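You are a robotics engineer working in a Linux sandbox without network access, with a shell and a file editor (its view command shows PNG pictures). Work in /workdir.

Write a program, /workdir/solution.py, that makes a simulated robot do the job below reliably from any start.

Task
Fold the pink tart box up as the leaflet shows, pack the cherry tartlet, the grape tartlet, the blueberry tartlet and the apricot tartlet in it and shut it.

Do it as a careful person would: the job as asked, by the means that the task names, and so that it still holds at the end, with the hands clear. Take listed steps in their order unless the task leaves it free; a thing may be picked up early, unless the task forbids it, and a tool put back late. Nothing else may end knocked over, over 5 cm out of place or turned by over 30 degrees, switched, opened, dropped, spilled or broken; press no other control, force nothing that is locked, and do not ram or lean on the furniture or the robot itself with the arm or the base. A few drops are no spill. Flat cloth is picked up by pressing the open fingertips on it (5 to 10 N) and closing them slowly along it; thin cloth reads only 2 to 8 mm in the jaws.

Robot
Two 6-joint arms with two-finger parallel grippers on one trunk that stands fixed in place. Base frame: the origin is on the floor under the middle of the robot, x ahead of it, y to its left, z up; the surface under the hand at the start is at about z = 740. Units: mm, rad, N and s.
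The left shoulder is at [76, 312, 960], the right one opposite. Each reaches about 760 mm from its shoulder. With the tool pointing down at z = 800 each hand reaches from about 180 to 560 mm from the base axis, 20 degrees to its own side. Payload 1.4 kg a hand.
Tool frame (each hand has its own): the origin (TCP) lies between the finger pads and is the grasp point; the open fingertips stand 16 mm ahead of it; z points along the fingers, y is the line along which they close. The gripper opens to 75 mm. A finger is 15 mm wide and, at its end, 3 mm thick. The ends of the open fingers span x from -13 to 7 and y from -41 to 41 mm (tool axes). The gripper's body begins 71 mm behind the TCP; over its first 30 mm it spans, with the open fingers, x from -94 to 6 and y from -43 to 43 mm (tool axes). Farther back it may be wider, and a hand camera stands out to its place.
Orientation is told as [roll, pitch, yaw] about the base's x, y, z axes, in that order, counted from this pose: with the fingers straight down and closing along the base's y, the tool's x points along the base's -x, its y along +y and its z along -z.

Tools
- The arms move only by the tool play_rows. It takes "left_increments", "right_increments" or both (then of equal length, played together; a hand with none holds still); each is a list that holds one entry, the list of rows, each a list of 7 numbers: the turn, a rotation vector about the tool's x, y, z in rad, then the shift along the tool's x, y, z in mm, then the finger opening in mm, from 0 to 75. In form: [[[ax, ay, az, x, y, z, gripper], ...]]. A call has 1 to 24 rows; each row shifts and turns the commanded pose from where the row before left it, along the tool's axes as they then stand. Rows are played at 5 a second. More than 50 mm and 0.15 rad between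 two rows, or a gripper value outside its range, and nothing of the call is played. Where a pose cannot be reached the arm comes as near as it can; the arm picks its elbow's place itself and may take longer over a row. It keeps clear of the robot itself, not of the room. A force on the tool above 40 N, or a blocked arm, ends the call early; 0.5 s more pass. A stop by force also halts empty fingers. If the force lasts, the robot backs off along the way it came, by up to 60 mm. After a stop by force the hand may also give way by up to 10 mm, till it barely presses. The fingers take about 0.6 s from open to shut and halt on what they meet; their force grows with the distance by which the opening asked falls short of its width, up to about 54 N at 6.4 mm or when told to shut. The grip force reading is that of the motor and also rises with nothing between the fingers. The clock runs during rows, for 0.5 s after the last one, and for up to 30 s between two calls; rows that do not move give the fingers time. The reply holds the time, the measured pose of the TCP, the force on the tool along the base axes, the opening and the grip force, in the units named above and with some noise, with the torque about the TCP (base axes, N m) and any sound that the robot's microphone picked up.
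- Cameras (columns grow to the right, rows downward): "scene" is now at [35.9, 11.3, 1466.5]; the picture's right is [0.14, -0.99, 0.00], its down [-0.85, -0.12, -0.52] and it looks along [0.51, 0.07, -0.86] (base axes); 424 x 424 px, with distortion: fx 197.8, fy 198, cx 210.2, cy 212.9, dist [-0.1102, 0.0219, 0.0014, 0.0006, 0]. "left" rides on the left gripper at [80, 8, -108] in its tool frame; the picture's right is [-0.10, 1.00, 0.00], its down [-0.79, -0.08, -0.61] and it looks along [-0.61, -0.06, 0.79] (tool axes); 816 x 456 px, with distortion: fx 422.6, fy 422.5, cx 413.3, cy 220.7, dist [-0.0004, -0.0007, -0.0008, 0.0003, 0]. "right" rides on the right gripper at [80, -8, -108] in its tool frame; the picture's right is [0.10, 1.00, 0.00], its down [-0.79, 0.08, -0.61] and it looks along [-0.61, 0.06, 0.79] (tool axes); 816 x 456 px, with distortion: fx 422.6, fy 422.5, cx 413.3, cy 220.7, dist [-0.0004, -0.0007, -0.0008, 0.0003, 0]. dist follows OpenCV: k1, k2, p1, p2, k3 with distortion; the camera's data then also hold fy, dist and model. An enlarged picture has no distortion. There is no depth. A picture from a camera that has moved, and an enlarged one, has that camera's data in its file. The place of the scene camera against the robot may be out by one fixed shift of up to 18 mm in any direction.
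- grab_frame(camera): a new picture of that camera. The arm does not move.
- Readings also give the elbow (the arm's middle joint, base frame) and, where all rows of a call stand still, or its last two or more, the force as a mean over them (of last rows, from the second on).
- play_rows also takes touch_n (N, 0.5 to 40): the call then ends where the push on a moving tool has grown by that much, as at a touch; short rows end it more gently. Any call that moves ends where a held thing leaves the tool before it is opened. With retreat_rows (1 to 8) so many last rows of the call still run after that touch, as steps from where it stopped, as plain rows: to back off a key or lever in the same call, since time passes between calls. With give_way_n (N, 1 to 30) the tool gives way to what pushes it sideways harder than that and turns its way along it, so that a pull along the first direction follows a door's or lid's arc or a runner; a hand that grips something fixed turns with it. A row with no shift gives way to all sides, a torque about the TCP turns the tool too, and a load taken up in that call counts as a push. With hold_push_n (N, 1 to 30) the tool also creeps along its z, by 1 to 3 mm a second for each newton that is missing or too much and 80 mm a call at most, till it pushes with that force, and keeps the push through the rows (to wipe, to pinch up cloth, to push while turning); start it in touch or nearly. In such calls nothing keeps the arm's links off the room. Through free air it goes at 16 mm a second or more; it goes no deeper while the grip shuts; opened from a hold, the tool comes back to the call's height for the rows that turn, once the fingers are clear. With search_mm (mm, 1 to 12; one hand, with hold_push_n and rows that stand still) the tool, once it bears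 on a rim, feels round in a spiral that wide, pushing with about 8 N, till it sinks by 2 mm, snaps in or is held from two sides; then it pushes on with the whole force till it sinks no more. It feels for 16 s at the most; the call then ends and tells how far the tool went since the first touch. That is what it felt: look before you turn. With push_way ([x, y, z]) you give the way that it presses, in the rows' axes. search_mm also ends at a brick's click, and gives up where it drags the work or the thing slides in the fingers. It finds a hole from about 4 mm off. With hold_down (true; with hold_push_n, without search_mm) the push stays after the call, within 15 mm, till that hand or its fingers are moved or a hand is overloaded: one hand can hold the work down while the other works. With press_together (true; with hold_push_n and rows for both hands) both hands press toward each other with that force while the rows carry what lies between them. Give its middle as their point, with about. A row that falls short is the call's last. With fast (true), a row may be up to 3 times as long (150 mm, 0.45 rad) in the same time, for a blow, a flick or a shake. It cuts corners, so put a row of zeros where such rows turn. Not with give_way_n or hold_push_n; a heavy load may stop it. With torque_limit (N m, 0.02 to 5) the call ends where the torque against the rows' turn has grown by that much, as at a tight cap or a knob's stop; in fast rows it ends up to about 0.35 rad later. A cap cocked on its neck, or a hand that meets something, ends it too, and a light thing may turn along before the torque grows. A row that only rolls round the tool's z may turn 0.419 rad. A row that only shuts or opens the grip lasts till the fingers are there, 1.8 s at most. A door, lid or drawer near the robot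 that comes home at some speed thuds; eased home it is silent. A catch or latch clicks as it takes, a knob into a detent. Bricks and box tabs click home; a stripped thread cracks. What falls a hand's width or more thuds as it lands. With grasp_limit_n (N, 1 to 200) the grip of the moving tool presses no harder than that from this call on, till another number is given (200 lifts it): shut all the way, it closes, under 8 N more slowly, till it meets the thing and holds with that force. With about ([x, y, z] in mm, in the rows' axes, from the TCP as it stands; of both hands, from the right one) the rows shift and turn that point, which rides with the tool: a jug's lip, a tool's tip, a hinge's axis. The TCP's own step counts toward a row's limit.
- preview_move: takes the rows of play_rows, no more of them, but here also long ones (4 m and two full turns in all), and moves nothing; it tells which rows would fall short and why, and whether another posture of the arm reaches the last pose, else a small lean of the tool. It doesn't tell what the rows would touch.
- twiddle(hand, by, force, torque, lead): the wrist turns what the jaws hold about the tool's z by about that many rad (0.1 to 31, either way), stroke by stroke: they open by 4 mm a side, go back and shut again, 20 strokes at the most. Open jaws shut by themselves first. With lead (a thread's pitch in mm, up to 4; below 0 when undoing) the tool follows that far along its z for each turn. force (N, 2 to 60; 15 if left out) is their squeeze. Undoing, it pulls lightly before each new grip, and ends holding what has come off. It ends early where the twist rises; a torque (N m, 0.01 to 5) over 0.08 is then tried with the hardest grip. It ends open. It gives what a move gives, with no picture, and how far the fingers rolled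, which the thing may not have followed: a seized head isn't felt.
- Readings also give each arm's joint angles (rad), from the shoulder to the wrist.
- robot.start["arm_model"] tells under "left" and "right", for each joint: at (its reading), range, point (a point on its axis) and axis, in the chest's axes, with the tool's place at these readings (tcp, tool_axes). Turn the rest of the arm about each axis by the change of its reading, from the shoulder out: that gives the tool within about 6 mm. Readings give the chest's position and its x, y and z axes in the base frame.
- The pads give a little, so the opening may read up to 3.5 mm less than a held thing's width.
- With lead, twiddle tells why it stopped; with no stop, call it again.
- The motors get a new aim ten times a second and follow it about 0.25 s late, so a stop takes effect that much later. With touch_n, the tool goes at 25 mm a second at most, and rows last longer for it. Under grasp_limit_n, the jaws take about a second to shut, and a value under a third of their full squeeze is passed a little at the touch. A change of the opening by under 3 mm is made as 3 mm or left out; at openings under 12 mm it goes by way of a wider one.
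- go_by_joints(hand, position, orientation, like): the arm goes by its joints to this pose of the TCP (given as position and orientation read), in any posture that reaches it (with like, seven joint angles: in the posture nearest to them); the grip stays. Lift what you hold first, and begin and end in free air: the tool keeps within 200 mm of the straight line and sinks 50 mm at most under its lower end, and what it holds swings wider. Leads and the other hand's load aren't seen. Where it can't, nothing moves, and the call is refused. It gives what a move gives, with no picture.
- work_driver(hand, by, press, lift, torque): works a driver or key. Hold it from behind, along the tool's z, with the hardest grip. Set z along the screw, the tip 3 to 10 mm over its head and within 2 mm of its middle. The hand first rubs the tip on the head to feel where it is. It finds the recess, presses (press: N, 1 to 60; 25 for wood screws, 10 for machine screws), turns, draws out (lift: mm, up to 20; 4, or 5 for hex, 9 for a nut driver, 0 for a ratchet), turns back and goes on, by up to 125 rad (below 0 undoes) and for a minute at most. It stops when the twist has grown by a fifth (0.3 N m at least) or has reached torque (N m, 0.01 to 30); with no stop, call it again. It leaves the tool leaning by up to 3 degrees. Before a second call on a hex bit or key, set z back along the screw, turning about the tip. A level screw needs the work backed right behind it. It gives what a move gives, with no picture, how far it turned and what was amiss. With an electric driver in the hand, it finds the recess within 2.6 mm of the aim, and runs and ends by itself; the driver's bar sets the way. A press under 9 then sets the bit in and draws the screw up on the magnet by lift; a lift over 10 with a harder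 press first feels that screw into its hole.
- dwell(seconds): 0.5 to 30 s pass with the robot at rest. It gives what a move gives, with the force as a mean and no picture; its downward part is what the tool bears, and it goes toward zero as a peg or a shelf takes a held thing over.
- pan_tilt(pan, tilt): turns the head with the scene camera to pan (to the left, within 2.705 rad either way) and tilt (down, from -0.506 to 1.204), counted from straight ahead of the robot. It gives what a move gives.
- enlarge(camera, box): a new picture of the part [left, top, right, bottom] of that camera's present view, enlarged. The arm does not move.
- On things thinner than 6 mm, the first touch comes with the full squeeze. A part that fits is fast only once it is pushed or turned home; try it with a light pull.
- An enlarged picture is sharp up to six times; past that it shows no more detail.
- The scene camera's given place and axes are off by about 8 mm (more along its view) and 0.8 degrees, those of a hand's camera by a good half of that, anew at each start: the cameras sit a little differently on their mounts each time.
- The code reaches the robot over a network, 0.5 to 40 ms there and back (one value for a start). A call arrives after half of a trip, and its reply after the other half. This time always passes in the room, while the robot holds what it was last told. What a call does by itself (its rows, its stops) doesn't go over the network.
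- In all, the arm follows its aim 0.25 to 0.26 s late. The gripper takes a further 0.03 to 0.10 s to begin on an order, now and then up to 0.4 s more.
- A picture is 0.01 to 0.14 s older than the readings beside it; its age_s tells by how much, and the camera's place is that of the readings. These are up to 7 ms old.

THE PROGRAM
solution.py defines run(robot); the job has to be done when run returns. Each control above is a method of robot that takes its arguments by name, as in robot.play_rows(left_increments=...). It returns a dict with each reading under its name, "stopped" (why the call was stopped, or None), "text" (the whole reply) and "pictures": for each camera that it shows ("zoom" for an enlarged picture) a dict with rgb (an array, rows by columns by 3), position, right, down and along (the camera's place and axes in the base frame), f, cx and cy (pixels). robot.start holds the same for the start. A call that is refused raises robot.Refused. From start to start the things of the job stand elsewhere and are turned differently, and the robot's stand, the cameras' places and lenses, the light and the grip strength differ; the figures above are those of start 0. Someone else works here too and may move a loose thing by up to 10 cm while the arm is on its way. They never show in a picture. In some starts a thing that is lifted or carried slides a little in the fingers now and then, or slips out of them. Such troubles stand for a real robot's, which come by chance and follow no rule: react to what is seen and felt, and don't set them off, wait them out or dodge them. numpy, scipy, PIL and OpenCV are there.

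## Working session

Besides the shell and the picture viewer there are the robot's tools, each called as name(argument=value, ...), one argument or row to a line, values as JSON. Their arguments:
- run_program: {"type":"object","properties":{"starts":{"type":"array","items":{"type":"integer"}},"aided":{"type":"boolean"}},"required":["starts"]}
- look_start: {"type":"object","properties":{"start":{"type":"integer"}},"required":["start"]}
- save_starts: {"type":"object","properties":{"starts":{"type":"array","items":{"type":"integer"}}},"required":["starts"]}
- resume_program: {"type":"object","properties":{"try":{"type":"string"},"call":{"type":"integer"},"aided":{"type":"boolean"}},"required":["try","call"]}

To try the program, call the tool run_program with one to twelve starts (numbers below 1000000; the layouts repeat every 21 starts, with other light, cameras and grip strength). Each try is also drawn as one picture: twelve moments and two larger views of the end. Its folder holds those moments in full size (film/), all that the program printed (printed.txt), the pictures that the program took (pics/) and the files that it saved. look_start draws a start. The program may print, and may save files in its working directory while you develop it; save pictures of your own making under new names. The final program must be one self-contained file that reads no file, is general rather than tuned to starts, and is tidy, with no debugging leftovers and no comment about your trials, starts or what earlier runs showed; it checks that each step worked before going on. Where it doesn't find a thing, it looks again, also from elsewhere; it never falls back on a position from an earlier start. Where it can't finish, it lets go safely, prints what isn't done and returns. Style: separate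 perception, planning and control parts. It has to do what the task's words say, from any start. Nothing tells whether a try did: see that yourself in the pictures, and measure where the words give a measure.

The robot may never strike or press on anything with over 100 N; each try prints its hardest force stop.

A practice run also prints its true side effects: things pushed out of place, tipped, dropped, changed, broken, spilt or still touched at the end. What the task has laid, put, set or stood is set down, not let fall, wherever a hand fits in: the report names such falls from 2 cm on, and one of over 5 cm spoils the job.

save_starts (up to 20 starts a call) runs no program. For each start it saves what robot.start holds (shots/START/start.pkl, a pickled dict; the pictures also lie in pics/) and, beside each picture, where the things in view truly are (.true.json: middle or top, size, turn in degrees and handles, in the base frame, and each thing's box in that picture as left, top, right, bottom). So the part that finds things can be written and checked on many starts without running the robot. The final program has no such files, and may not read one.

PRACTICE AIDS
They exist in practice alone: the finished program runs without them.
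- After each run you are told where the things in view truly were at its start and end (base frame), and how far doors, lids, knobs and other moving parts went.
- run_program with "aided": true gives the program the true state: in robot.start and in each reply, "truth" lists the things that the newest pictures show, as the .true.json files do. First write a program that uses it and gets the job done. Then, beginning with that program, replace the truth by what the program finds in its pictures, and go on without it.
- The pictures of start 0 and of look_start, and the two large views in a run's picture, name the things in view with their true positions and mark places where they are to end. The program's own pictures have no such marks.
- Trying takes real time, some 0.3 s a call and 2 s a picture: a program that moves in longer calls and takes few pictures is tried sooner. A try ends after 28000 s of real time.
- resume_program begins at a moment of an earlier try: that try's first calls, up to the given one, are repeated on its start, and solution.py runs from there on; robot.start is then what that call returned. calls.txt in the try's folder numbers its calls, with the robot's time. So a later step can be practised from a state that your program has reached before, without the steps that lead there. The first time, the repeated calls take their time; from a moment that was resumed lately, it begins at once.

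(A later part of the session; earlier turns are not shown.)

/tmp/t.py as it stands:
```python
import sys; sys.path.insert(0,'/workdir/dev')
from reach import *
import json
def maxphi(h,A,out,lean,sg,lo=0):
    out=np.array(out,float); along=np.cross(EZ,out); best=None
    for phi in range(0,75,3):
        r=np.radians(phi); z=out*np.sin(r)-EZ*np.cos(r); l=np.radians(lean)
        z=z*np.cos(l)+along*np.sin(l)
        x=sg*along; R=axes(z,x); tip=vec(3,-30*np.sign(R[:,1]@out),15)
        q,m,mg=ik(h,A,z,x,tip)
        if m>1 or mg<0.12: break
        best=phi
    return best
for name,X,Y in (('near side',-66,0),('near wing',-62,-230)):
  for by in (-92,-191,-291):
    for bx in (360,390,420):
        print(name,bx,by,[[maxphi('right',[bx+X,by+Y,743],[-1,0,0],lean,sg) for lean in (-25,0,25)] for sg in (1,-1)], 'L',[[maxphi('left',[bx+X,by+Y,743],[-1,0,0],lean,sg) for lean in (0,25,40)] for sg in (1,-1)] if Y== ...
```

```bash
cd /workdir && cat src/e_job.py; cat dev/e.py; cat dev/dbg.py
```

```text
# ======================================================================================
# The job
# ======================================================================================

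PARKED = {hand: pose(turn([0, -0.1, 0]) @ POINTING_DOWN, (230, s * 430, 950)) for hand, s in (("left", 1), ("right", -1))}
VIEWS = {"right": [((-90, -60, 190), (0.2, 0.05, -1), (-1, 0, 0)), ((-60, -60, 100), (0.1, 0.1, -1), (-1, 0, 0)),
                   ((-40, 0, 70), (0.3, 0.2, -1), (-0.3, -1, 0)), ((-60, -20, 70), (0.1, 0.3, -1), (-0.5, 1, 0))],
         "left": [((-70, 120, 190), (0.3, -0.4, -1), (-1, 0.3, 0)), ((-40, 100, 100), (0.3, -0.3, -1), (-1, 0.3, 0)),
                  ((-40, 70, 70), (0.3, -0.5, -1), (0, 1, 0)), ((-60, 80, 70), (0.4, -0.3, -1), (-1, -0.4, 0))]}


def settings(creases, low, high):
    """Candidate angles of creases that bend alike."""
    return [dict.fromkeys(creases, angle) for angle in np.arange(low, high, 0.035 / len(creases))]


class Job:
    def __init__(self, robot):
        self.motion = Motion(robot)
        self.arms, self.tracker = self.motion.arms, self.motion.tracker
        self.eyes = Eyes(robot, self.arms, self.tracker)

    def at(self, place, z, x, point=TIP):
        return pointing(self.tracker.box(), place, z, x, point)

    def angle(self, *creases):
        return sum(self.tracker.angles()[crease] for crease in creases)

    def park(self, hand):
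        self.motion.travel(hand, PARKED[hand])

    def recover(self, hand):
        """After a move that was cut short: let go, rise, and make the commanded pose known again."""
        self.motion.get_clear(hand, min(WIDEST, self.arms[hand].opening + 20))

    # ---- getting ready ----

    def find_box(self):
        for hand in HANDS:
            self.motion.jump(hand, self.motion.posture(hand, PARKED[hand]))
        for point in ((400, -40), (400, -300), (400, 300)):
            self.eyes.turn_head(point)
            if self.eyes.see_blank():
                return
        raise Failed("the flat box was not found")

    def calibrate(self, hand):
        """Learn an arm's errors from several views of the box."""
        for k, view in enumerate(VIEWS[hand]):
            self.motion.travel(hand, self.at(*view), WIDEST)
            self.eyes.look(hand) if k else self.eyes.check_mount(hand)

    def slide_box(self, goal, within=10):
        """Draw the box over the table by two fingertips pressed on its base."""
        motion = self.motion
        for attempt in range(6):
            way = vec(*goal, TABLE) - self.tracker.box()[:3, 3]
            if np.linalg.norm(way) < within * (1 if attempt < 3 else 2):
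                return
            flat = max(self.tracker.get("creases")) < 0.05
            first, above = (self.at((0, -62 if flat else -25, z), -EZ, -EX) for z in (3, 14))
            last = pose(position=1.25 * way + 4 * unit(way)) @ first
            motion.travel("right", above, WIDEST)
            motion.move("right", Step(first, speed=30), Step(first, push=-8 * EZ, rows=3),
                        Step(first, push=4 * unit(way) - 9 * EZ), Step(last, push=5 * unit(way) - 9 * EZ, speed=70, rows=2))
            after = motion.tool("right")
            motion.move("right", Step(pose(position=EZ * 3) @ after, rows=2), Step(pose(position=EZ * 90) @ after))
            if flat:
                self.park("right")
                if not self.eyes.see_blank():
                    break
            else:
                self.tracker.box_may_move(3 + 0.15 * np.linalg.norm(way), 0.04, (*way[:2], 0))
                motion.travel("right", self.at(*VIEWS["right"][0]))
                self.eyes.look("right")
        raise Failed("the box could not be drawn into reach")

    # ---- folding with one hand ----

    def pinch_side(self, crease, along):
        """Which way round the right hand stands at a crease, and how far it can tilt there."""
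        choices = []
        for side in (1, -1):
            pinch = Pinch(self.tracker.panels(), crease, along, side)
            for tilt in np.arange(0, 0.9, 0.04):
                q = self.motion.posture("right", pinch.tool(tilt, 60, -28, 3))
                if q is None or self.arms["right"].chain.margin(q) < 0.12:
                    break
                choices.append((tilt, self.arms["right"].chain.margin(q), side))
        if not choices:
            raise Failed(f"the {crease} is out of reach")
        steepest, _, side = max(choices)
        return side, steepest

    def prise(self, pinch, width, steepest):
        """Pinch a flat panel between its edge and a fingertip at its crease, and tilt it up."""
        motion, arm, press, top = self.motion, self.arms["right"], 19, min(steepest, 0.7)
        opening = min(WIDEST, width + 21)
        motion.move("right", pinch.step(-0.05, opening, -13, 14, speed=60), pinch.step(-0.06, opening, -13, 2, speed=20),
                    pinch.step(-0.06, opening, -13, press=press, moment=-0.15, rows=3))
        motion.move("right", pinch.step(-0.06, opening - 8, -9, press=press, moment=-0.15, grip=0, rows=7), grasp_limit_n=20)
        opening = arm.opening
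        x = apply(np.linalg.inv(pinch.frame) @ motion.tool("right"), pinch.foot(opening))[0]
        motion.move("right", pinch.step(top, opening, x, 5, press, grip=opening - 12, rows=6))
        self.leave(pinch, top, x, press)

    def lift(self, pinch, width, rest, steepest):
        """Take a panel that stands off the table by its edge, and carry it as far as the hand can tilt."""
        motion, press, foot = self.motion, 18, widest_foot(width, rest)
        first = np.clip((width * np.sin(rest) - 12) / WIDEST, -0.03, 0.1)
        tilts = np.linspace(first + 0.06, min(steepest, 0.7), 6)
        least = max(foot * np.cos(tilts[-1]) - 4, 14)
        motion.move("right", *self.descent(pinch, first, foot), pinch.step(first, WIDEST, -foot, press=press, rows=3))
        motion.move("right", pinch.step(first, WIDEST - 5, -foot, press=press, grip=least, rows=3),
                    *(pinch.step(tilt, opening, 2 - foot, press=press, moment=0.4 * tilt, grip=least)
                      for tilt, opening in zip(tilts, plan_lift(width, rest, foot - 2, tilts))), grasp_limit_n=11)
        self.leave(pinch, tilts[-1], 2 - foot, press)

    def flatten(self, pinch, crease, width, rest, bend):
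        """Lay a raised panel over onto the card."""
        motion, press, foot = self.motion, 18, widest_foot(width, rest)
        rows = plan_flatten(width, rest, foot, bend)
        motion.move("right", *self.descent(pinch, 0.06, foot), pinch.step(0.06, WIDEST, -foot, press=press, rows=3))
        motion.move("right", *(pinch.step(tilt, opening, -foot, press=press, grip=grip,
                                          moment=crease_moment(crease, angle, rest) * (1 + foot * np.cos(angle) / lever))
                               for (tilt, opening, angle, lever), grip in zip(rows, in_steps([row[1] for row in rows], WIDEST))))
        motion.call("dwell", seconds=5)
        motion.move("right", *(pinch.step(tilt, opening + 6, -foot, press=press) for tilt, opening, angle, _ in rows[-2::-2] if angle > 1.9),
                    pinch.step(0.3, WIDEST, -foot, press=press, rows=3), *self.ascent(pinch, 0.3, -foot))

    def descent(self, pinch, tilt, foot):
        return [pinch.step(tilt, WIDEST, 5 - foot, 18, speed=70), pinch.step(tilt, WIDEST, 3 - foot, 9, speed=30),
                pinch.step(tilt, WIDEST, -foot, 3, speed=20)]

    def ascent(self, pinch, tilt, x):
        return [pinch.step(tilt, WIDEST, x, 6, rows=2), pinch.step(tilt, WIDEST, x + 3, 16), pinch.step(0, WIDEST, x + 3, 70, speed=120)]

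    def leave(self, pinch, tilt, x, press):
        """Let a panel spring back while the foot still holds the card down, then rise."""
        opening = self.arms["right"].opening
        self.motion.move("right", pinch.step(tilt, opening + 6, x, press=press, grip=min(WIDEST, opening + 16), rows=2),
                         pinch.step(tilt / 2, WIDEST, x, press=press, rows=3), *self.ascent(pinch, tilt / 2, x), grasp_limit_n=200)

    def crease(self, creases, along, width, wanted, enough):
        """Bend a panel in stages until it rests at about the wanted angle."""
        candidates, crease = (), creases[0]
        for _ in range(12):
            side, steepest = self.pinch_side(crease, along)
            self.motion.travel("right", Pinch(self.tracker.panels(), crease, along, side).tool(0, WIDEST, -22, 78), WIDEST)
            self.eyes.look("right", candidates)
            rest, pinch = self.angle(*creases), Pinch(self.tracker.panels(), crease, along, side)
            if rest > enough:
                return
            try:
                if rest < 0.1:
                    self.prise(pinch, width, steepest)
                elif rest < 0.9:
                    self.lift(pinch, width, rest, steepest)
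                else:
                    self.flatten(pinch, crease, width, rest, bend_for(wanted))
            except Failed as trouble:
                print(f"{crease}: {trouble}")
                self.recover("right")
            self.tracker.box_may_move(6, 0.04)
            candidates = settings(creases, rest / len(creases) - 0.2, 2.1 / len(creases))
        raise Failed(f"the {crease} does not stay up")

    # ---- folding with both hands ----

    def placed(self, place, rotation, point=TIP):
        return self.tracker.box() @ pose(rotation, np.asarray(place, float) - rotation @ point)

    def hold(self, hand, place, rotation):
        """Press the card onto the table with shut fingers."""
        above, down = (self.placed((*place, z), rotation) for z in (16, 3))
        self.motion.travel(hand, above, 0)
        self.motion.move(hand, Step(down, speed=30), Step(down, push=-20 * EZ, rows=4))

    def let_go(self, hand):
        tool = self.motion.tool(hand)
        self.motion.move(hand, Step(pose(position=EZ * 3) @ tool, rows=3), Step(pose(position=EZ * 75) @ tool))

    def turn_ear(self, hand, ear, rotation):
        motion, candidates = self.motion, ()
        for _ in range(4):
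            motion.travel(hand, plan_ear(self.tracker.box(), self.tracker.angles(), ear, rotation, 2.3)[0][0].tool, 0)
            self.eyes.look(hand, candidates)
            if self.angle(ear) > 1.0:
                return
            approach, push, leave = plan_ear(self.tracker.box(), self.tracker.angles(), ear, rotation, 2.3)
            motion.move(hand, *approach)
            motion.follow(hand, push, 10)
            motion.move(hand, *leave)
            self.tracker.box_may_move(2, 0.02)
            candidates = settings([ear], self.angle(ear) - 0.2, 1.9)
        raise Failed(f"the {ear} does not stay in")

    def shifted(self, tool, way):
        """A pose moved by a way that is told in box axes."""
        return pose(position=self.tracker.box()[:3, :3] @ way) @ tool

    def come_to(self, hand, plan, aside, above):
        """Look from above the start of a plan, plan anew, and come down beside that start."""
        self.motion.travel(hand, self.shifted(plan()[0].tool, aside + EZ * above), 0)
        self.eyes.look(hand)
        steps = plan()
        self.motion.move(hand, Step(self.shifted(steps[0].tool, aside), speed=60))
        return steps

    def crease_inner(self):
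        motion = self.motion
        steps = self.come_to("left", lambda: plan_sweep(self.tracker.box(), self.tracker.angles(), ["rim", "inner"], (-15, 174),
                                                        lambda bend: leaning(np.interp(bend, (0.5, 2), (0.6, 0.8))), 1.68), 22 * EY, 60)
        motion.follow("left", steps, 10)
        motion.move("left", Step(self.placed((-15, 190, 30), leaning(0.6))), Step(self.placed((-15, 190, 80), leaning(0.6))))
        self.eyes.look("left", settings(["rim", "inner"], 0, 0.9))

    def roll_front(self):
        motion = self.motion
        steps = self.come_to("left", lambda: sum(plan_roll(self.tracker.box(), self.tracker.angles()), []), 40 * EY, 60)
        reached = motion.follow("left", steps, 12, 6)
        if len(reached) == len(steps):
            last = self.placed((0, 83, 16), leaning(0, 0.4))
            motion.move("left", Step(last, 0, rows=8), grasp_limit_n=25)
            motion.call("dwell", seconds=2)
            motion.move("left", Step(last, 0, rows=2), grasp_limit_n=200)
            motion.move("left", Step(last, 30, rows=4))
            motion.move("left", Step(pose(position=EZ * 70) @ last))
        else:
            motion.retrace("left", steps[min(4, len(reached) // 2):len(reached) + 1])
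            tool = motion.aim("left")
            motion.move("left", Step(self.shifted(tool, vec(0, 50, 5))), Step(self.shifted(tool, vec(0, 50, 80))))
        self.eyes.look("left")
def roll2(J):
    J.R.verbose=True
    if J.angle('rim','inner')<2.6: J.roll_front()
def sides(J):
    J.hold('left',(0,168),leaning(0.5))
    for s in ('near','far'): J.crease([s+' side'],0,48.8,1.55,1.28)
    J.let_go('left')
def inner(J):
    J.R.verbose=False
    J.let_go('right'); J.park('left')
    J.crease(['rim','inner'],-16,54.3,1,0.3)
def ears(J):
    J.R.verbose=True
    J.hold('right',(0,-35),leaning(-0.35))
    J.turn_ear('left','near front ear',lambda a: leaning(0.45,0,-1.3-0.3*a))
    J.turn_ear('left','far front ear',lambda a: leaning(0.55,0.35))
def roll(J):
    J.R.verbose=True
    J.hold('right',(0,-35),leaning(-0.35)); J.roll_front()
def prep(J):
    J.find_box(); J.calibrate('right')
    if type(J.R.r).__name__=='Fake': J.tracker.x[J.tracker.part['box'][:2]]=[400,-195]
    J.slide_box((403,-195)); J.park('right'); J.calibrate('left')
def pre(J):
    J.R.verbose=True; J.hold('right',(-15,101),leaning(-0.6)); J.crease_inner(); J.let_go('right')
STAGES=[prep,sides,ears,inner,pre,roll]
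def exp(J,n):
    for k in range(getattr(J,'stage',0),len(STAGES)):
        STAGES[k](J); J.stage=k+1; mark(J,STAGES[k].__name__)


# ---- development only ----
import pickle, time, os, builtins, sys, traceback
def print(*a):
    with open('out.txt','a') as f: builtins.print(*a,file=f)
TN={'near side':'right side','far side':'left side','near front ear':'right front ear','far front ear':'left front ear','near back ear':'right back ear','far back ear':'left back ear','front':'front wall','rim':'wall top','inner':'inner wall','back':'back wall','lid':'lid','flap':'lid flap','near wing':'right lid wing','far wing':'left lid wing'}
AID=True
def ab(n): return ''.join(w[0] for w in n.split()).upper() if ' ' in n else n
class Log:
    def __init__(s,robot):
        s.r=robot; s.log=[]; s.start=robot.start; s.Refused=robot.Refused; s.truth={}; s.clock=0; s.n=0; s.take(robot.start); s.said={}; s.verbose=False; s.last={}
    def take(s,r):
        s.now={t['name']:t for t in r.get('truth') or []}; s.truth.update(s.now); s.clock=r.get('clock',s.clock); s.last=r
    def __getattr__(s,n):
        f=getattr(s.r,n)
        def g(**k):
            r=f(**k); s.take(r); s.n+=1
            s.log.append((n,k,{a:b for a,b in r.items() if a not in('pictures','text')}))
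            for a in r:
                if 'sound' in a or 'heard' in a or 'click' in a: print('   SOUND',s.n,a,r[a])
            return r
        return g
    def ang(s,k):
        t=s.truth.get('pink tart box '+TN[k]); return t['now'] if t else np.nan
    def tr(s,full=False):
        """what changed in the truth"""
        b=s.now.get('pink tart box'); o=''
        if b:
            t=f"({b['centre'][0]:.0f},{b['centre'][1]:.0f},{b['centre'][2]-740:.0f})y{(b['yaw']%360)-180:.0f}"+(f"t{b['tilt']}" if b['tilt'] else '')
            if full or t!=s.said.get('box'): o=t+' '
            s.said['box']=t
        for k,v in TN.items():
            t=s.now.get('pink tart box '+v)
            if t and (abs(t['now']-s.said.get(k,0))>0.9 or full and abs(t['now'])>1): o+=f"{ab(k)}={t['now']:.0f} "; s.said[k]=t['now']
        return o
def overlay(T,cam,name):
    im=np.ascontiguousarray(cam.rgb.copy()); f=T.last_fit
    for p,ok in zip(f['pixels'],f['fits']): cv2.circle(im,tuple(np.round(p).astype(int)),1,(0,255,0) if ok else (0,0,255),-1)
    cv2.imwrite(name+'.jpg',im[...,::-1],[cv2.IMWRITE_JPEG_QUALITY,88])
def caller():
    for f in traceback.extract_stack()[::-1]:
        if f.name not in ('caller','play','move','follow','fit','look','look_from_head','check_mount','dplay','dfit'): return f.name
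def state_of(J):
    return dict(T={k:v for k,v in J.tracker.__dict__.items() if k not in('chains','see_fingers')},arms={h:{k:v for k,v in a.__dict__.items() if k!='chain'} for h,a in J.arms.items()},wide=J.eyes.wide and J.eyes.wide.__dict__,
                chains={h:a.chain.__dict__ for h,a in J.arms.items()},job={k:v for k,v in J.__dict__.items() if k not in('motion','arms','tracker','eyes','R')})
def restore(J,s):
    J.tracker.__dict__.update(s['T']); J.__dict__.update(s['job'])
    for h,a in J.arms.items(): a.__dict__.update(s['arms'][h]); a.chain.__dict__.update(s['chains'][h])
    J.eyes.wide=Camera.__new__(Camera); J.eyes.wide.__dict__.update(s['wide'])
def mark(J,tag=''):
    R=J.R; pickle.dump(dict(state_of(J),n=R.n,truth=R.truth,clock=R.clock),open(f'cp{R.n}.pkl','wb')); print(f'== CP {R.n} t={R.clock:.0f} {tag} | {R.tr(True)}')
def resumed(J):
    """load the checkpoint that belongs to this moment"""
    import glob
    R=J.R
    if R.clock<1: return None
    for f in sorted(glob.glob('/workdir/runs/*/cp*.pkl'),reverse=True):
        s=pickle.load(open(f,'rb'))
        if abs(s['clock']-R.clock)<0.35 and abs(s['arms']['right']['opening']-R.start['right_opening'])<1 and np.abs(np.array(R.start['right_joint angles'])[Chain.USED]-s['arms']['right']['motors']).max()<0.004:
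            restore(J,s); R.n=s['n']; R.truth={**s['truth'],**R.truth}; print('resumed',f); return s['n']
    raise SystemExit('no checkpoint')
def instrument(J,R):
    J.R=R; M,E,T=J.motion,J.eyes,J.tracker; play,fit=M.play,E.fit; dry=type(R.r).__name__=='Fake'
    def dplay(tracks,free=False,**k):
        try: play(tracks,free,**k)
        finally:
            t=R.tr()
            if (not free and R.verbose) or ('=' in t):
                o=f'#{R.n} {caller()}'
                for h in tracks:
                    a=M.arms[h]; Bi=np.linalg.inv(T.box()); to=Bi@M.tool(h); w=a.opening
                    tips=sorted((apply(to,TIP+s*EY*w/2) for s in (1,-1)),key=lambda p:np.linalg.norm(p[:2]-[0,-100]))
                    f=lambda v:'['+' '.join(f'{x:.0f}' for x in v)+']'
                    o+=f" {h[0]}"+(f(tips[0])+f(tips[1]) if w>8 else f(apply(to,TIP)))+f" e{f(apply(to,TIP)-apply(Bi@M.aim(h),TIP))} F{f(a.force)} g{w:.0f}/{R.last.get(h+'_grip_force',0):.0f}"
                print(o,'|',t)
    def dfit(cam,source,candidates=()):
        if dry:
            for k in (candidates[0] if candidates else ()): T.expect(k,DRY(k,T.angles()[k]),0.01)
            return 1,100
        pickle.dump(dict(state_of(J),cam=dict(cam.__dict__,rgb=cv2.imencode('.png',cam.rgb)[1]),source=source,candidates=candidates,truth={k:R.ang(k) for k in TN},box=R.truth.get('pink tart box')),open(f'look{R.n:04d}.pkl','wb'))
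        if AID and R.truth:
            for k in TN:
                if np.isfinite(R.ang(k)) and abs(np.degrees(T.angles()[k])-R.ang(k))>1.5: T.expect(k,np.radians(R.ang(k)),0.015)
            tb=R.truth['pink tart box']; now=vec(*tb['centre'][:2],np.radians(tb['yaw']%360-180)); off=getattr(J,'gauge',None); idx=T.part['box'][[0,1,5]]
            if off is not None and np.abs(now+off-T.x[idx]).dot([1,1,100])>6: T.x[idx]=now+off
            r=fit(cam,source,()); J.gauge=T.x[idx]-now
        else: r=fit(cam,source,candidates)
        if 1:
            overlay(T,cam,f'o{R.n:04d}_{source}'); b=T.get('box')
        bad=' '.join(f'{ab(k)}={np.degrees(v):.0f}/{R.ang(k):.0f}' for k,v in T.angles().items() if (candidates and k in candidates[0]) or abs(np.degrees(v)-R.ang(k))>3)
        tb=R.truth.get('pink tart box'); e=f"err({b[0]-tb['centre'][0]:.0f},{b[1]-tb['centre'][1]:.0f},{np.degrees(b[5])-(tb['yaw']%360-180):.0f})" if tb else f'est({b[0]:.0f},{b[1]:.0f},{np.degrees(b[5]):.0f})'
        print(f'  look#{R.n} {source[0]} {r[0]:.2f} {r[1]} {e} {bad}'+(' score' if candidates else ''))
        return r
    M.play,E.fit=dplay,dfit
    if dry: T.see_fingers=lambda *a: 1
def DRY(k,a): return min(1.62,a*2+0.25)
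def run(robot):
    np.set_printoptions(precision=2,suppress=True,linewidth=200)
    R=Log(robot); J=Job(R); instrument(J,R)
    try: exp(J,resumed(J))
    except Failed as e:
        print('FAILED',e,[f.name+':'+str(f.lineno) for f in traceback.extract_tb(e.__traceback__)][1:]); 
        if type(robot).__name__=='Fake': raise
    finally: pickle.dump(R.log,open('log.pkl','wb')); print('END',R.n,R.clock,R.tr(True))
```

```bash
cd /workdir && cat src/b_perception.py
```

```text
# ======================================================================================
# Perception
# ======================================================================================

class Camera:
    """A picture with its lens.  The pose's axes are right, down and along."""

    def __init__(self, picture):
        self.rgb = np.asarray(picture["rgb"])
        self.focal = vec(picture["f"], picture.get("fy") or picture["f"])
        self.centre = vec(picture["cx"], picture["cy"])
        dist = picture.get("dist")
        self.dist = np.zeros(5) if dist is None else vec(*dist)
        self.given = pose(axes(picture["along"], picture["right"]), picture["position"])
        self.pose = self.given

    def project(self, points):
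        local = (points - self.pose[:3, 3]) @ self.pose[:3, :3]
        depth = np.maximum(local[..., 2], 1.0)
        x, y = local[..., 0] / depth, local[..., 1] / depth
        k1, k2, p1, p2, k3 = self.dist
        r2 = np.minimum(x * x + y * y, 4.0)
        gain = 1 + r2 * (k1 + r2 * (k2 + r2 * k3))
        bent = np.stack([x * gain + 2 * p1 * x * y + p2 * (r2 + 2 * x * x),
                         y * gain + p1 * (r2 + 2 * y * y) + 2 * p2 * x * y], -1)
        return bent * self.focal + self.centre

    def slopes(self, points):
        """Pixels per mm of each point's motion along x, y and z."""
        at = self.project(points)
        return np.stack([self.project(points + 0.1 * axis) - at for axis in np.eye(3)], -1) / 0.1

    def shows(self, pixels, border=3):
        height, width = self.rgb.shape[:2]
        return ((pixels > border) & (pixels < vec(width, height) - 1 - border)).all(-1)


def sample(image, pixels, order=1):
    return map_coordinates(image, [pixels[..., 1], pixels[..., 0]], order=order, mode="nearest")


def image_normals(slopes, tangents, outward):
    along = unit(np.einsum("nij,nj->ni", slopes, tangents))
    normals = along[:, ::-1] * [1, -1]
    return normals * np.sign((normals * np.einsum("nij,nj->ni", slopes, outward)).sum(1))[:, None]


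def find_drops(image, pixels, normals, reach, blocked=None):
    """Along each normal, within its reach: where the image falls most steeply, and by how much."""
    steps = np.arange(-np.ceil(reach.max()) - 1.5, np.ceil(reach.max()) + 1.6, 0.5)
    lines = pixels[:, None] + normals[:, None] * steps[:, None]
    beside = 1.5 * normals[:, None, ::-1] * [1, -1]
    profile = (sample(image, lines - beside) + sample(image, lines) + sample(image, lines + beside)) / 3
    drops, steps = profile[:, :-4] - profile[:, 4:], steps[2:-2]
    if blocked is not None:
        drops = drops * (1 - sample(blocked, lines[:, 2:-2], 0))
    favour = np.clip(1 - 0.5 * (steps / (reach[:, None] + 0.5)) ** 2, 0, 1) * (np.abs(steps) <= reach[:, None])
    best = np.clip((drops * favour).argmax(1), 1, len(steps) - 2)
    before, peak, after = (drops[np.arange(len(best)), best + k] for k in (-1, 0, 1))
    shift = np.clip(0.5 * (before - after) / np.minimum(before - 2 * peak + after, -1e-6), -1, 1)
    return steps[best] + 0.5 * shift, np.where(peak >= np.maximum(before, after), peak, 0.0)


def points_along(a, b, spacing, inset=1.5):
    length = np.linalg.norm(b - a)
    count = int((length - 2 * inset) / spacing + 0.6)
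    shares = (inset + (np.arange(count) + 0.5) / max(count, 1) * (length - 2 * inset)) / length
    return a + shares[:, None] * (b - a)


def make_edge_points():
    """Points on the blank's cut edges and creases: place, direction, outward normal, panel, edge, kind."""
    rows = []

    def add(name, a, b, outward, crease):
        for point in points_along(a, b, 5.0):
            rows.append((*point, CARD / 2, *unit(b - a), 0, *outward, 0, list(PANELS).index(name), add.edge, crease))
        add.edge += 1

    add.edge = 0
    for panel in PANELS.values():
        for a, b in panel.cuts:
            normal = unit(b - a)[::-1] * [1, -1]
            add(panel.name, a, b, normal * np.sign(normal @ (a - panel.middle)), 0)
        if panel.parent:
            a, b = (vec(*p, 0) - panel.pivot for p in panel.outline[[0, -1]])
            a, b = (panel.pivot[:2] + panel.axis[:2] * (p @ panel.axis) for p in (a, b))
            normal = panel.axis[1::-1] * [1, -1]
            add(panel.name, a, b, normal * np.sign(normal @ (a - panel.middle)), 1)
    for slot in SLOTS:
        for a, b in zip(slot, slot[1:]):
            add("base", a, b, unit(slot[:4].mean(0) - (a + b) / 2), 0)
    rows = np.array(rows)
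    return rows[:, :3], rows[:, 3:6], rows[:, 6:9], rows[:, 9].astype(int), rows[:, 10].astype(int), rows[:, 11] > 0


EDGE_AT, EDGE_ALONG, EDGE_OUT, EDGE_PANEL, EDGE_ID, EDGE_IS_CREASE = make_edge_points()
MOVED_BY = np.array([[hinge in lineage(name) for hinge in HINGES] for name in PANELS])
PARENT_OF = np.array([list(PANELS).index(panel.parent or "base") for panel in PANELS.values()])


def moved_by(creases):
    """Which panels these creases move."""
    return MOVED_BY[:, [HINGES.index(crease) for crease in creases]].any(1)


def panels_hit(poses, eye, points):
    """For each panel and sight line: how far behind the point the line meets the panel (nan: not at all)."""
    behind = np.full((len(PANELS), len(points)), np.nan)
    for i, (name, panel) in enumerate(PANELS.items()):
        rotation, origin = poses[name][:3, :3], poses[name][:3, 3]
        start, ends = (eye - origin) @ rotation, (points - origin) @ rotation
        ways = unit(ends - start)
        travel = (CARD / 2 - start[2]) / np.where(np.abs(ways[:, 2]) < 1e-6, 1e-6, ways[:, 2])
        hit = (panel.outside(start + ways * travel[:, None]) < 0) & (travel > 0)
        behind[i, hit] = (travel - np.linalg.norm(ends - start, axis=1))[hit]
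    return behind


def visible_edges(poses, eye):
    """The box's edge points that an eye sees with card on their inner side and something else outside."""
    placed = np.array(list(poses.values()))
    rotations = placed[EDGE_PANEL, :3, :3]
    points = np.einsum("nij,nj->ni", rotations, EDGE_AT) + placed[EDGE_PANEL, :3, 3]
    along, outward = (np.einsum("nij,nj->ni", rotations, v) for v in (EDGE_ALONG, EDGE_OUT))
    view = unit(eye - points)
    facing = (rotations[:, :, 2] * view).sum(1)
    cut_shows = ((outward * view).sum(1) > 0.15) & ~EDGE_IS_CREASE
    across = unit(cross(along, view))
    across *= np.sign((across * outward).sum(1))[:, None]
    parent_inward = np.einsum("nij,nj->ni", placed[PARENT_OF[EDGE_PANEL], :3, :3], EDGE_OUT)
    on_skyline = (parent_inward * across).sum(1) < 0.05
    points = points + CARD / 2 * np.where(EDGE_IS_CREASE[:, None], across, np.sign(facing)[:, None] * rotations[:, :, 2])
    own = np.arange(len(PANELS))[:, None] == EDGE_PANEL
    before = np.where(own, np.nan, panels_hit(poses, eye, points - 1.5 * across))
    beyond = np.where(own, np.nan, panels_hit(poses, eye, points + 2.0 * across))
    hidden = (before < -2.5).any(0) | (beyond < -2.5).any(0)
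    against_card = (beyond > -2.5).any(0)
    usable = (np.abs(facing) > 0.2) & ~hidden & (cut_shows | ~against_card) & (on_skyline | ~EDGE_IS_CREASE)
    return np.flatnonzero(usable), points[usable], along[usable], across[usable]


def finger_edges(opening):
    """Points, directions and outward normals of the fingers' outline as their own camera sees it."""
    pieces = [((6.5, 2.36, 13.3), (6.5, 6.37, -9.3), 8, EY), ((6.5, 6.97, -12.3), (6.5, 23.56, -52), 10, EY),
              ((6.5, 0.9, 14.26), (6.5, 2.1, 14.26), 3, EZ)]
    if opening > 50:
        pieces += [((-8.68, 0, 12.26), (-19.25, 0, 0.1), 5, -EY), ((-20.25, 0, -1.9), (-42.23, 0, -35), 8, -EY)]
    rows = [np.r_[(point + EY * opening / 2) * side, np.subtract(b, a) * side, outward * side]
            for side in (vec(1, 1, 1), vec(1, -1, 1)) for a, b, count, outward in pieces
            for point in np.linspace(a, b, count)]
    return np.split(np.array(rows), 3, axis=1)


def card_brightness(rgb):
    """An image in which the pink card is brighter than the table, its own cut edges and the robot."""
    rgb = rgb.astype(np.float32)
    return cv2.GaussianBlur(rgb[..., 2] - 0.45 * rgb[..., 1], (0, 0), 0.8)


def robot_shapes(tool, joints, opening):
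    """Convex pieces that enclose one arm, as (corners, padding)."""
    def block(xs, ys, zs):
        return apply(tool, [(x, y, z) for x in xs for y in ys for z in zs])

    shapes = [(block((-94, 6), (-48, 48), (-101, -60)), 3), (apply(tool, [(-44, 0, -95), (-44, 0, -175)]), 35),
              (apply(tool, [(-20, 0, -125), (80, 0, -120)]), 14), (apply(tool, [(80, 0, -110)]), 24),
              (joints[4:6], 50), (joints[3:5], 55), (joints[2:4], 50), (joints[1:3], 55)]
    for s in (1, -1):
        finger = [(7, 0, 15), (-8, 0, 15), (7, 3, 15), (-8, 3, 15), (7, 0, -62), (7, 27, -62), (-70, 0, -62), (-70, 27, -62)]
        shapes.append((apply(tool, (finger + EY * opening / 2) * [1, s, 1]), 2))
    return shapes


def paint_shapes(camera, shapes):
    mask = np.zeros(camera.rgb.shape[:2], np.uint8)
    for corners, padding in shapes:
        cloud = (corners[:, None] + padding * np.vstack([np.eye(3), -np.eye(3), unit(np.indices((2, 2, 2)).reshape(3, -1).T - 0.5)])).reshape(-1, 3)
        depth = (cloud - camera.pose[:3, 3]) @ camera.pose[:3, 2]
        if (depth > 15).sum() >= 3:
            pixels = np.clip(camera.project(cloud[depth > 15]), -8000, 8000).astype(np.int32)
            cv2.fillConvexPoly(mask, cv2.convexHull(pixels), 1)
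    return mask


def top_view(camera, corner, size, scale, height=TABLE):
    """The picture laid onto a level plane: rows run along x from the corner, columns along y."""
    grid = np.indices((size[0] // scale, size[1] // scale)).transpose(1, 2, 0) * scale + corner
    pixels = camera.project(np.dstack([grid, np.full(grid.shape[:2], height)])).astype(np.float32)
    return cv2.remap(camera.rgb, pixels[..., 0], pixels[..., 1], cv2.INTER_LINEAR).astype(np.float32)


def find_blank(camera):
    """Place and turn of the flat blank on the table, and how well a pink patch there has its shape (up to 1)."""
    corner, scale, half = vec(-250, -1000), 4, 95
    view = top_view(camera, corner, (1300, 2000), scale)
    pinkness = np.log(view + 8) @ np.float32([1, -2, 1])
    masks = [(pinkness > level).astype(np.float32) for level in (0.0, 0.07, 0.15)]
    found = []
    for yaw in np.radians(np.arange(-180, 180, 4)):
        shape = np.zeros((2 * half + 1, 2 * half + 1), np.float32)
        for panel in PANELS.values():
            cv2.fillPoly(shape, [np.round(panel.outline @ turn(EZ * yaw)[:2, :2].T / scale + half).astype(np.int32)[:, ::-1]], 1)
        ring = cv2.dilate(shape, np.ones((13, 13))) - shape
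        for mask in masks:
            _, score, _, (column, row) = cv2.minMaxLoc(cv2.matchTemplate(mask, shape / shape.sum() - ring / ring.sum(), cv2.TM_CCORR))
            found.append((score, *(corner + scale * (vec(row, column) + half)), yaw))
    score, *place = max(found)
    return place, score


WOBBLE = vec(0.0015, 0.0015, 0.002, 0.003, 0.003, 0.003)
WOBBLE_REACH = 0.8


class Tracker:
    """Kalman filter over the arms' and cameras' errors and the box's place and crease angles."""

    def __init__(self, chains):
        self.chains = chains
        spreads = {"head": [12] * 3 + [0.012] * 3, "box": [20, 20, 0.1, 0.0005, 0.0005, 0.05], "creases": [0.002] * len(HINGES)}
        for hand in HANDS:
            spreads.update({(hand, "joints"): [0.03] * 6, (hand, "wobble"): WOBBLE,
                            (hand, "base"): [8, 8, 5, 0.015, 0.015, 0.002], (hand, "mount"): [4] * 3 + [0.007] * 3})
        ends = np.cumsum([len(spread) for spread in spreads.values()])
        self.part = {key: np.arange(end - len(spread), end) for (key, spread), end in zip(spreads.items(), ends)}
        self.cov = np.diag(np.concatenate(list(spreads.values())) ** 2)
        self.x = np.zeros(len(self.cov))
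        self.x[self.part["box"][2]] = TABLE
        self.seen_at = {hand: np.zeros(6) for hand in HANDS}

    def get(self, *key):
        return self.x[self.part[key if len(key) > 1 else key[0]]]

    # ---- what is believed ----

    def box(self):
        values = self.get("box")
        return pose(turn(EZ * values[5]) @ turn([*values[3:5], 0]), values[:3])

    def angles(self):
        return dict(zip(HINGES, self.get("creases")))

    def panels(self):
        return fold(self.box(), self.angles())

    def arm_errors(self, hand, q):
        """The arm's true base pose, and what to add to its joint readings near posture q."""
        base = self.get(hand, "base")
        lasting = np.exp(-np.linalg.norm(q - self.seen_at[hand]) / WOBBLE_REACH)
        return (pose(position=base[:3]) @ turn_about(self.chains[hand].points[0], base[3:]),
                self.get(hand, "joints") + lasting * self.get(hand, "wobble"))

    def links(self, hand, q):
        base, offsets = self.arm_errors(hand, q)
        tool, points, directions = self.chains[hand].links(q + offsets)
        return base @ tool, apply(base, points), directions @ base[:3, :3].T

    def solve(self, hand, goal, near):
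        """Joint readings at which the tool truly stands at a pose, and the miss."""
        base, offsets = self.arm_errors(hand, near)
        q, miss = self.chains[hand].solve(np.linalg.inv(base) @ goal, near + offsets)
        return q - self.arm_errors(hand, q - offsets)[1], miss

    def mount(self, hand):
        s = 1 if hand == "left" else -1
        error = self.get(hand, "mount")
        return pose(turn(error[3:]) @ axes((-0.609, -0.06 * s, 0.791), (-0.097 * s, 0.995, 0)), vec(80, 8 * s, -108) + error[:3])

    def place(self, camera, source, q=None):
        """Set a camera's pose to the believed one; return the filter's entries that move it, and their twists."""
        if source == "head":
            error = self.get("head")
            camera.pose = pose(position=error[:3]) @ turn_about(camera.given[:3, 3], error[3:]) @ camera.given
            return self.part["head"], rigid_twists(camera.pose[:3, 3])
        tool, points, directions = self.links(source, q)
        camera.pose = tool @ self.mount(source)
        joints = hinge_twist(points, directions)
        return (np.concatenate([self.part[source, key] for key in ("joints", "wobble", "base", "mount")]),
                np.vstack([joints, joints, rigid_twists(points[0]), rigid_twists(camera.pose[:3, 3], tool[:3, :3])]))

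    # ---- what has been done ----

    def reset(self, index, value, spread):
        self.x[index] = value
        self.cov[index, :] = self.cov[:, index] = 0
        self.cov[index, index] = np.square(spread)

    def expect(self, crease, angle, spread):
        self.reset(self.part["creases"][HINGES.index(crease)], angle, spread)

    def box_may_move(self, shift, twist, by=(0, 0, 0)):
        index = self.part["box"][[0, 1, 5]]
        self.x[index] += by
        self.cov[index, index] += np.square([shift, shift, twist])

    def arm_moved(self, hand, q):
        lasting = np.exp(-np.linalg.norm(q - self.seen_at[hand]) / WOBBLE_REACH) * 0.9
        index = self.part[hand, "wobble"]
        self.x[index] *= lasting
        self.cov[index, :] *= lasting
        self.cov[:, index] *= lasting
        self.cov[index, index] += (1 - lasting ** 2) * WOBBLE ** 2
        self.seen_at[hand] = q.copy()

    # ---- what is seen ----

    def update(self, measure, reaches):
        """Iterated, robust update.  measure(reach, cov) gives rows of (jacobian, miss, spread, weight)."""
        prior, information = self.x.copy(), np.linalg.inv(self.cov)
        total = information
        for reach in reaches:
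            jacobian, miss, spread, weight = measure(reach)
            step = np.zeros_like(prior)
            for scale in (max(1.0, reach / 2), max(1.0, reach / 4), max(1.0, reach / 8)):
                left = (miss - jacobian @ step) / spread
                weights = weight / (spread * scale) ** 2 / (1 + (left / (1.5 * scale)) ** 2) ** 2
                total = information + jacobian.T @ (jacobian * weights[:, None])
                step = np.linalg.solve(total, jacobian.T @ (weights * miss) - information @ (self.x - prior))
            self.x = self.x + step
        self.cov = np.linalg.inv(total)
        self.cov = (self.cov + self.cov.T) / 2
        return np.abs(miss - jacobian @ step) < 2.5 * spread

    def see_fingers(self, camera, hand, opening):
        """Find how the hand's camera sits from the outline of its own fingers."""
        darkness = -cv2.GaussianBlur(camera.rgb.astype(np.float32).mean(2), (0, 0), 0.7)
        points, along, outward = finger_edges(opening)

        def measure(reach):
            camera.pose = self.mount(hand)
            slopes = camera.slopes(points)
            normals = image_normals(slopes, along, outward)
            miss, drop = find_drops(darkness, camera.project(points), normals, np.full(len(points), reach))
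            pull = np.einsum("ni,nij->nj", normals, slopes)
            jacobian = np.zeros((len(points), len(self.x)))
            jacobian[:, self.part[hand, "mount"]] = -np.hstack([pull, cross(points, pull)]) @ rigid_twists(camera.pose[:3, 3]).T
            return jacobian, miss, np.full(len(points), 0.5), 0.5 * (drop > 15)

        return self.update(measure, (35, 25, 15, 8, 4, 2, 2)).mean()

    def edges_in_view(self, camera, poses, blocked, panels):
        """Of the chosen panels' edge points that the camera sees: index, place, pixel, normal, slopes and depth."""
        index, points, along, outward = visible_edges(poses, camera.pose[:3, 3])
        pixels = camera.project(points)
        depth = (points - camera.pose[:3, 3]) @ camera.pose[:3, 2]
        keep = panels[EDGE_PANEL[index]] & camera.shows(pixels) & (depth > 30) & (sample(blocked, pixels, 0) == 0)
        slopes = camera.slopes(points[keep])
        return index[keep], points[keep], pixels[keep], image_normals(slopes, along[keep], outward[keep]), slopes, depth[keep]

    def choose(self, camera, blocked, candidates):
        """Of several settings of some creases, the one whose edges the picture bears out best, and how well."""
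        image, scores = card_brightness(camera.rgb), []
        for candidate in candidates:
            poses = fold(self.box(), {**self.angles(), **candidate})
            index, _, pixels, normals, _, depth = self.edges_in_view(camera, poses, blocked, moved_by(candidate))
            drop = find_drops(image, pixels, normals, 0.8 + 0.7 * camera.focal[0] / depth, blocked)[1] if len(index) else depth
            scores.append((np.minimum(drop / 14, 1) - 0.4).sum())
        self.last_scores = np.array(scores)
        best = np.convolve(scores, [0.25, 0.5, 0.25], "same").argmax()
        return candidates[best], scores[best]

    def see_box(self, camera, source, q, blocked, ignore=()):
        """Fit the box's edges in a picture.  Returns the share and number of the edge points in view that fit."""
        image = card_brightness(camera.rgb)
        doubt = self.cov.copy()
        last = {}

        def measure(reach):
            entries, twists = self.place(camera, source, q)
            poses = self.panels()
            index, points, pixels, normals, slopes, depth = self.edges_in_view(camera, poses, blocked, ~moved_by(ignore))
            jacobian = np.zeros((len(index), len(self.x)))
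            if len(index) == 0:
                last.update(index=index, found=np.zeros(0, bool), pixels=pixels, normals=pixels, miss=depth)
                return jacobian, depth, depth, depth
            pull = np.einsum("ni,nij->nj", normals, slopes)
            lines = np.hstack([pull, cross(points, pull)])
            creases = np.array([hinge_twist(apply(poses[name], PANELS[name].pivot), poses[name][:3, :3] @ PANELS[name].axis)
                                for name in HINGES])
            jacobian[:, entries] = -lines @ twists.T
            jacobian[:, self.part["box"]] = lines @ rigid_twists(poses["base"][:3, 3]).T
            jacobian[:, self.part["creases"]] = lines @ creases.T * MOVED_BY[EDGE_PANEL[index]]
            spread = np.hypot(0.4, np.where(EDGE_IS_CREASE[index], 0.6, 0.25) * camera.focal[0] / depth)
            unsure = np.sqrt(np.einsum("ni,ij,nj->n", jacobian, doubt, jacobian))
            miss, drop = find_drops(image, pixels, normals, np.minimum(3 * unsure + 3 * spread, reach + spread), blocked)
            found = drop > 6
            crowd = np.bincount(EDGE_ID[index], found)[EDGE_ID[index]]
            last.update(index=index, found=found, pixels=pixels, normals=normals, miss=miss)
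            return jacobian, miss, spread, found / (1 + crowd / 4)

        fits = self.update(measure, (70, 45, 30, 20, 12, 7, 4, 2, 2)) & last["found"]
        self.place(camera, source, q)
        self.last_fit = dict(last, fits=fits)
        return fits.sum() / max(len(fits), 1), fits.sum()


class Eyes:
    """Takes the pictures and keeps the tracker up to date with them."""

    def __init__(self, robot, arms, tracker):
        self.robot, self.arms, self.tracker = robot, arms, tracker
        self.wide = None

    def turn_head(self, point):
        self.robot.pan_tilt(pan=float(np.arctan2(point[1], point[0])), tilt=1.05)

    def wide_view(self):
        self.wide = Camera(self.robot.grab_frame(camera="scene")["pictures"]["scene"])
        self.tracker.place(self.wide, "head")
        return self.wide

    def see_blank(self):
        """Find the flat blank anew.  Returns whether it was found."""
        place, score = find_blank(self.wide_view())
        if score < 0.45:
            return False
        self.tracker.reset(self.tracker.part["box"][[0, 1, 5]], place, [15, 15, 0.05])
        self.look_from_head((0, -70, 0), 300)
        return self.look_from_head((0, 20, 0))[0] > 0.5

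    def zoom(self, point, radius):
        """The head's enlarged view of what lies within a radius of a point."""
        half = max(36, radius * self.wide.focal[0] / ((point - self.wide.pose[:3, 3]) @ self.wide.pose[:3, 2]))
        middle = np.clip(self.wide.project(point), half, len(self.wide.rgb) - 1 - half)
        box = [int(v) for v in (*(middle - half), *(middle + half))]
        camera = Camera(self.robot.enlarge(camera="scene", box=box)["pictures"]["zoom"])
        self.tracker.place(camera, "head")
        return camera

    def hand_view(self, hand):
        camera = Camera(self.robot.grab_frame(camera=hand)["pictures"][hand])
        self.tracker.arm_moved(hand, self.arms[hand].q)
        self.tracker.place(camera, hand, self.arms[hand].q)
        return camera

    def robot_mask(self, camera, source):
        shapes = []
        for hand, arm in self.arms.items():
            own = robot_shapes(*self.tracker.links(hand, arm.q)[:2], arm.opening)
            shapes += own if hand != source else own[:1] + own[-2:]
        return paint_shapes(camera, shapes)

    def fit(self, camera, source, candidates=()):
        """Update the box from a picture.  Candidates are possible settings of creases whose angles are open."""
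        tracker, q = self.tracker, None if source == "head" else self.arms[source].q
        blocked = self.robot_mask(camera, source)
        if candidates:
            doubt = tracker.cov.copy()
            tracker.see_box(camera, source, q, blocked, ignore=candidates[0])
            tracker.cov = doubt
            for crease, angle in tracker.choose(camera, blocked, candidates)[0].items():
                tracker.expect(crease, angle, 0.04)
        return tracker.see_box(camera, source, q, blocked)

    def look(self, hand, candidates=()):
        return self.fit(self.hand_view(hand), hand, candidates)

    def look_from_head(self, point=(0, 0, 0), radius=190, candidates=()):
        return self.fit(self.zoom(apply(self.tracker.box(), point), radius), "head", candidates)

    def check_mount(self, hand):
        camera = self.hand_view(hand)
        self.tracker.see_fingers(camera, hand, self.arms[hand].opening)
        self.tracker.place(camera, hand, self.arms[hand].q)
        return self.fit(camera, hand)
```

```bash
cd /workdir && cat dev/brief.py dev/dry.py dev/marg.py tmp/t.py; ls start0 start0/pics runs | head -80
```

```text
"""one line per stroke: python3 dev/brief.py RUN"""
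import sys,re,glob
for d in sorted(glob.glob(f'/workdir/runs/{sys.argv[1]}*')):
    print('#####',d.split('/')[-1]); line=''
    for l in open(d+'/out.txt'):
        l=l.rstrip()
        if l.startswith('#'):
            w=l.split(); g=re.findall(r' g(\d+/\d+)',l); line+=f" {w[1]}[{g[-1] if g else ''}]"+l.split('|')[1].rstrip()
        elif l.startswith('  look'):
            w=l.split(); sus=float(w[2])<0.6
            if 'score' in l or sus or '=' in l: line+=f" -> {w[0][4:]} "+' '.join(w[5:] if not sus else w[2:]).replace('score','s'); print(line); line=''
        else:
            if line: print(line); line=''
            print(l[:170])
"""Kinematic dry run of solution.py: python3 dev/dry.py START"""
import sys,os,json,pickle,runpy,numpy as np
from scipy.spatial.transform import Rotation
def truth_of(n):
    t=json.load(open(f'/workdir/shots/{n}/pics/000_scene.true.json'))
    return t if isinstance(t,list) else [v for v in t.values() if isinstance(v,list)][0]
class Fake:
    class Refused(Exception): pass
    dry=True
    def __init__(s,n,G):
        s.G=G; s.start=pickle.load(open(f'/workdir/shots/{n}/start.pkl','rb')); s.start['truth']=truth_of(n); s.start['truth']+=[dict(name=v,now=0.) for v in ('pink tart box '+x for x in G['TN'].values()) if v not in [t['name'] for t in s.start['truth']]]
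        s.ch={h:G['Chain'](s.start,h) for h in G['HANDS']}; s.q={h:c.zero.copy() for h,c in s.ch.items()}
        s.cmd={h:s.ch[h].forward(s.q[h]) for h in s.q}; s.op={h:75. for h in s.q}; s.t=0
    def reply(s):
        r=dict(s.start); r['clock']=s.t
        for h in s.q:
            T=s.ch[h].forward(s.q[h]); r[h+'_position']=T[:3,3].tolist(); r[h+'_orientation']=Rotation.from_matrix(T[:3,:3]@s.G['POINTING_DOWN']).as_euler('xyz').tolist()
            r[h+'_joint angles']=np.insert(s.q[h],2,0).tolist(); r[h+'_opening']=s.op[h]
        r['pictures']=dict(r['pictures'],zoom=r['pictures']['scene']); r['stopped']=None
        return r
    def play_rows(s,**k):
        for h in s.q:
            rows=k.get(h+'_increments')
            if rows:
                assert 1<=len(rows[0])<=24
                for row in rows[0]:
                    assert np.linalg.norm(row[:3])<=0.15 and np.linalg.norm(row[3:6])<=50 and 0<=row[6]<=75,row
                    s.cmd[h]=s.cmd[h]@s.G['pose'](s.G['turn'](row[:3]),row[3:6]); s.q[h]=s.ch[h].solve(s.cmd[h],s.q[h])[0]; s.op[h]=max(row[6],40*(k.get("grasp_limit_n")==20))
                n=len(rows[0])
        s.t+=0.5+0.2*n
        return s.reply()
    def go_by_joints(s,hand,position,orientation,like):
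        s.q[hand]=np.delete(like,2); s.cmd[hand]=s.ch[hand].forward(s.q[hand]); s.t+=3; return s.reply()
    def __getattr__(s,n): return lambda **k: s.reply()
if __name__=='__main__':
    os.makedirs('/workdir/tmp/dry',exist_ok=True); os.chdir('/workdir/tmp/dry')
    G=runpy.run_path('/workdir/solution.py')
    for n in sys.argv[1:]:
        if os.path.exists('out.txt'): os.remove('out.txt')
        F=Fake(int(n),G); b=[t for t in F.start['truth'] if t['name']=='pink tart box'][0]['centre']; G['run'].__globals__['find_blank']=lambda c:([b[0],b[1],0],1)
        try: G['run'](F); print(n,'ok',round(F.t),'s')
        except G['Failed'] as e:
            import traceback; print(n,'FAILED',e,[f.lineno for f in traceback.extract_tb(e.__traceback__)], traceback.extract_tb(e.__traceback__)[2].line[:150])
"""joint margins of plans: exec after import"""
import sys,runpy,pickle,numpy as np
sys.path.insert(0,'/workdir/dev'); import dry
G=runpy.run_path('/workdir/solution.py'); globals().update(G); del print
np.set_printoptions(precision=2,suppress=True,linewidth=200)
F=dry.Fake(3,G); J=Job(F); M=J.motion; T=J.tracker
def setbox(x,y,yaw=0): T.x[T.part['box'][[0,1,5]]]=[x,y,np.radians(yaw)]
def margin(hand,steps):
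    """least joint margin (with the push), the joint, least x of the hand's parts"""
    ch=M.arms[hand].chain; q=None; worst=(9,0); lx=999
    for s in steps:
        q0,miss=T.solve(hand,s.tool,ch.guess(s.tool) if q is None else q)
        if q is None: q0,miss=T.solve(hand,s.tool,(q0+np.pi)%(2*np.pi)-np.pi)
        q=q0
        if miss>1: return 'far'
        c=q+ch.torques(q,s.push[:3],TIP,s.push[3:])/STIFFNESS
        m=np.minimum(np.minimum(q,c)-ch.low,ch.high-np.maximum(q,c)); worst=min(worst,(round(m.min(),2),int(m.argmin())))
        lx=min(lx,min(p[:,0].min()-r for p,r in robot_shapes(ch.forward(c),ch.links(c)[1],s.opening or 0)[:4]))
    return f'{worst[0]:.2f}j{worst[1]}x{lx:.0f}'
BOXES=[(398,-190,0),(385,-200,5),(410,-200,-5),(410,-180,5),(385,-180,-5)]
def over(hand,plan,label=''):
    o=[]
    for b in BOXES: setbox(*b); o.append(margin(hand,plan()))
    print(label,*o)
exec(open('/workdir/dev/marg.py').read())
A={**T.angles(),'rim':0.14,'inner':0.2}
sw=lambda: plan_sweep(T.box(), A, ["rim", "inner"], (-15, 174), lambda bend: leaning(np.interp(bend, (0.5, 2), (0.6, 0.8))), 2.15)
B={**T.angles(),'rim':0.5,'inner':0.5}
over('left',sw,'sweep'); over('left',lambda: plan_roll(T.box(),B)[0],'raise'); over('left',lambda: plan_roll(T.box(),B)[1],'roll')
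over('right',lambda:[Step(J.placed((-15,101,3),leaning(-0.6)),0,-20*EZ)],'hold')
setbox(0,0)
for s in sw()+sum(plan_roll(T.box(),B),[]): print((apply(s.tool,TIP-EY*s.opening/2)-EZ*740).round()[1:],(apply(s.tool,TIP+EY*s.opening/2)-EZ*740).round()[1:],round(s.opening),s.push[1:3].round(1),np.degrees(np.arctan2(-s.tool[1,2],-s.tool[2,2])).round(),end=' | ')
runs:
002_start1
003_start0
004_start0
005_start0
006_start6
007_start0
007_start6
007_start9
008_start9
009_start6
010_start0
010_start6
010_start9
011_start6
012_start0
013_start0
014_start7
015_start7
016_start7
017_start0
017_start7
018_start7
019_start7
020_start7
021_start10
021_start3
022_start7
023_start10
023_start14
023_start3
023_start7
024_start7
025_start0
025_start12
025_start6
026_start12
026_start6
027_start10
027_start3
028_start10
028_start3
029_start3
029_start8
030_start12
030_start3
031_start12
031_start3
032_start12
033_start12
034_start12
034_start3
035_start12
036_start12
037_start12
038_start12
039_start12
040_start12
041_start12

start0:
pics

start0/pics:
000_left.json
000_left.png
000_right.json
000_right.png
000_scene.json
000_scene.png
```

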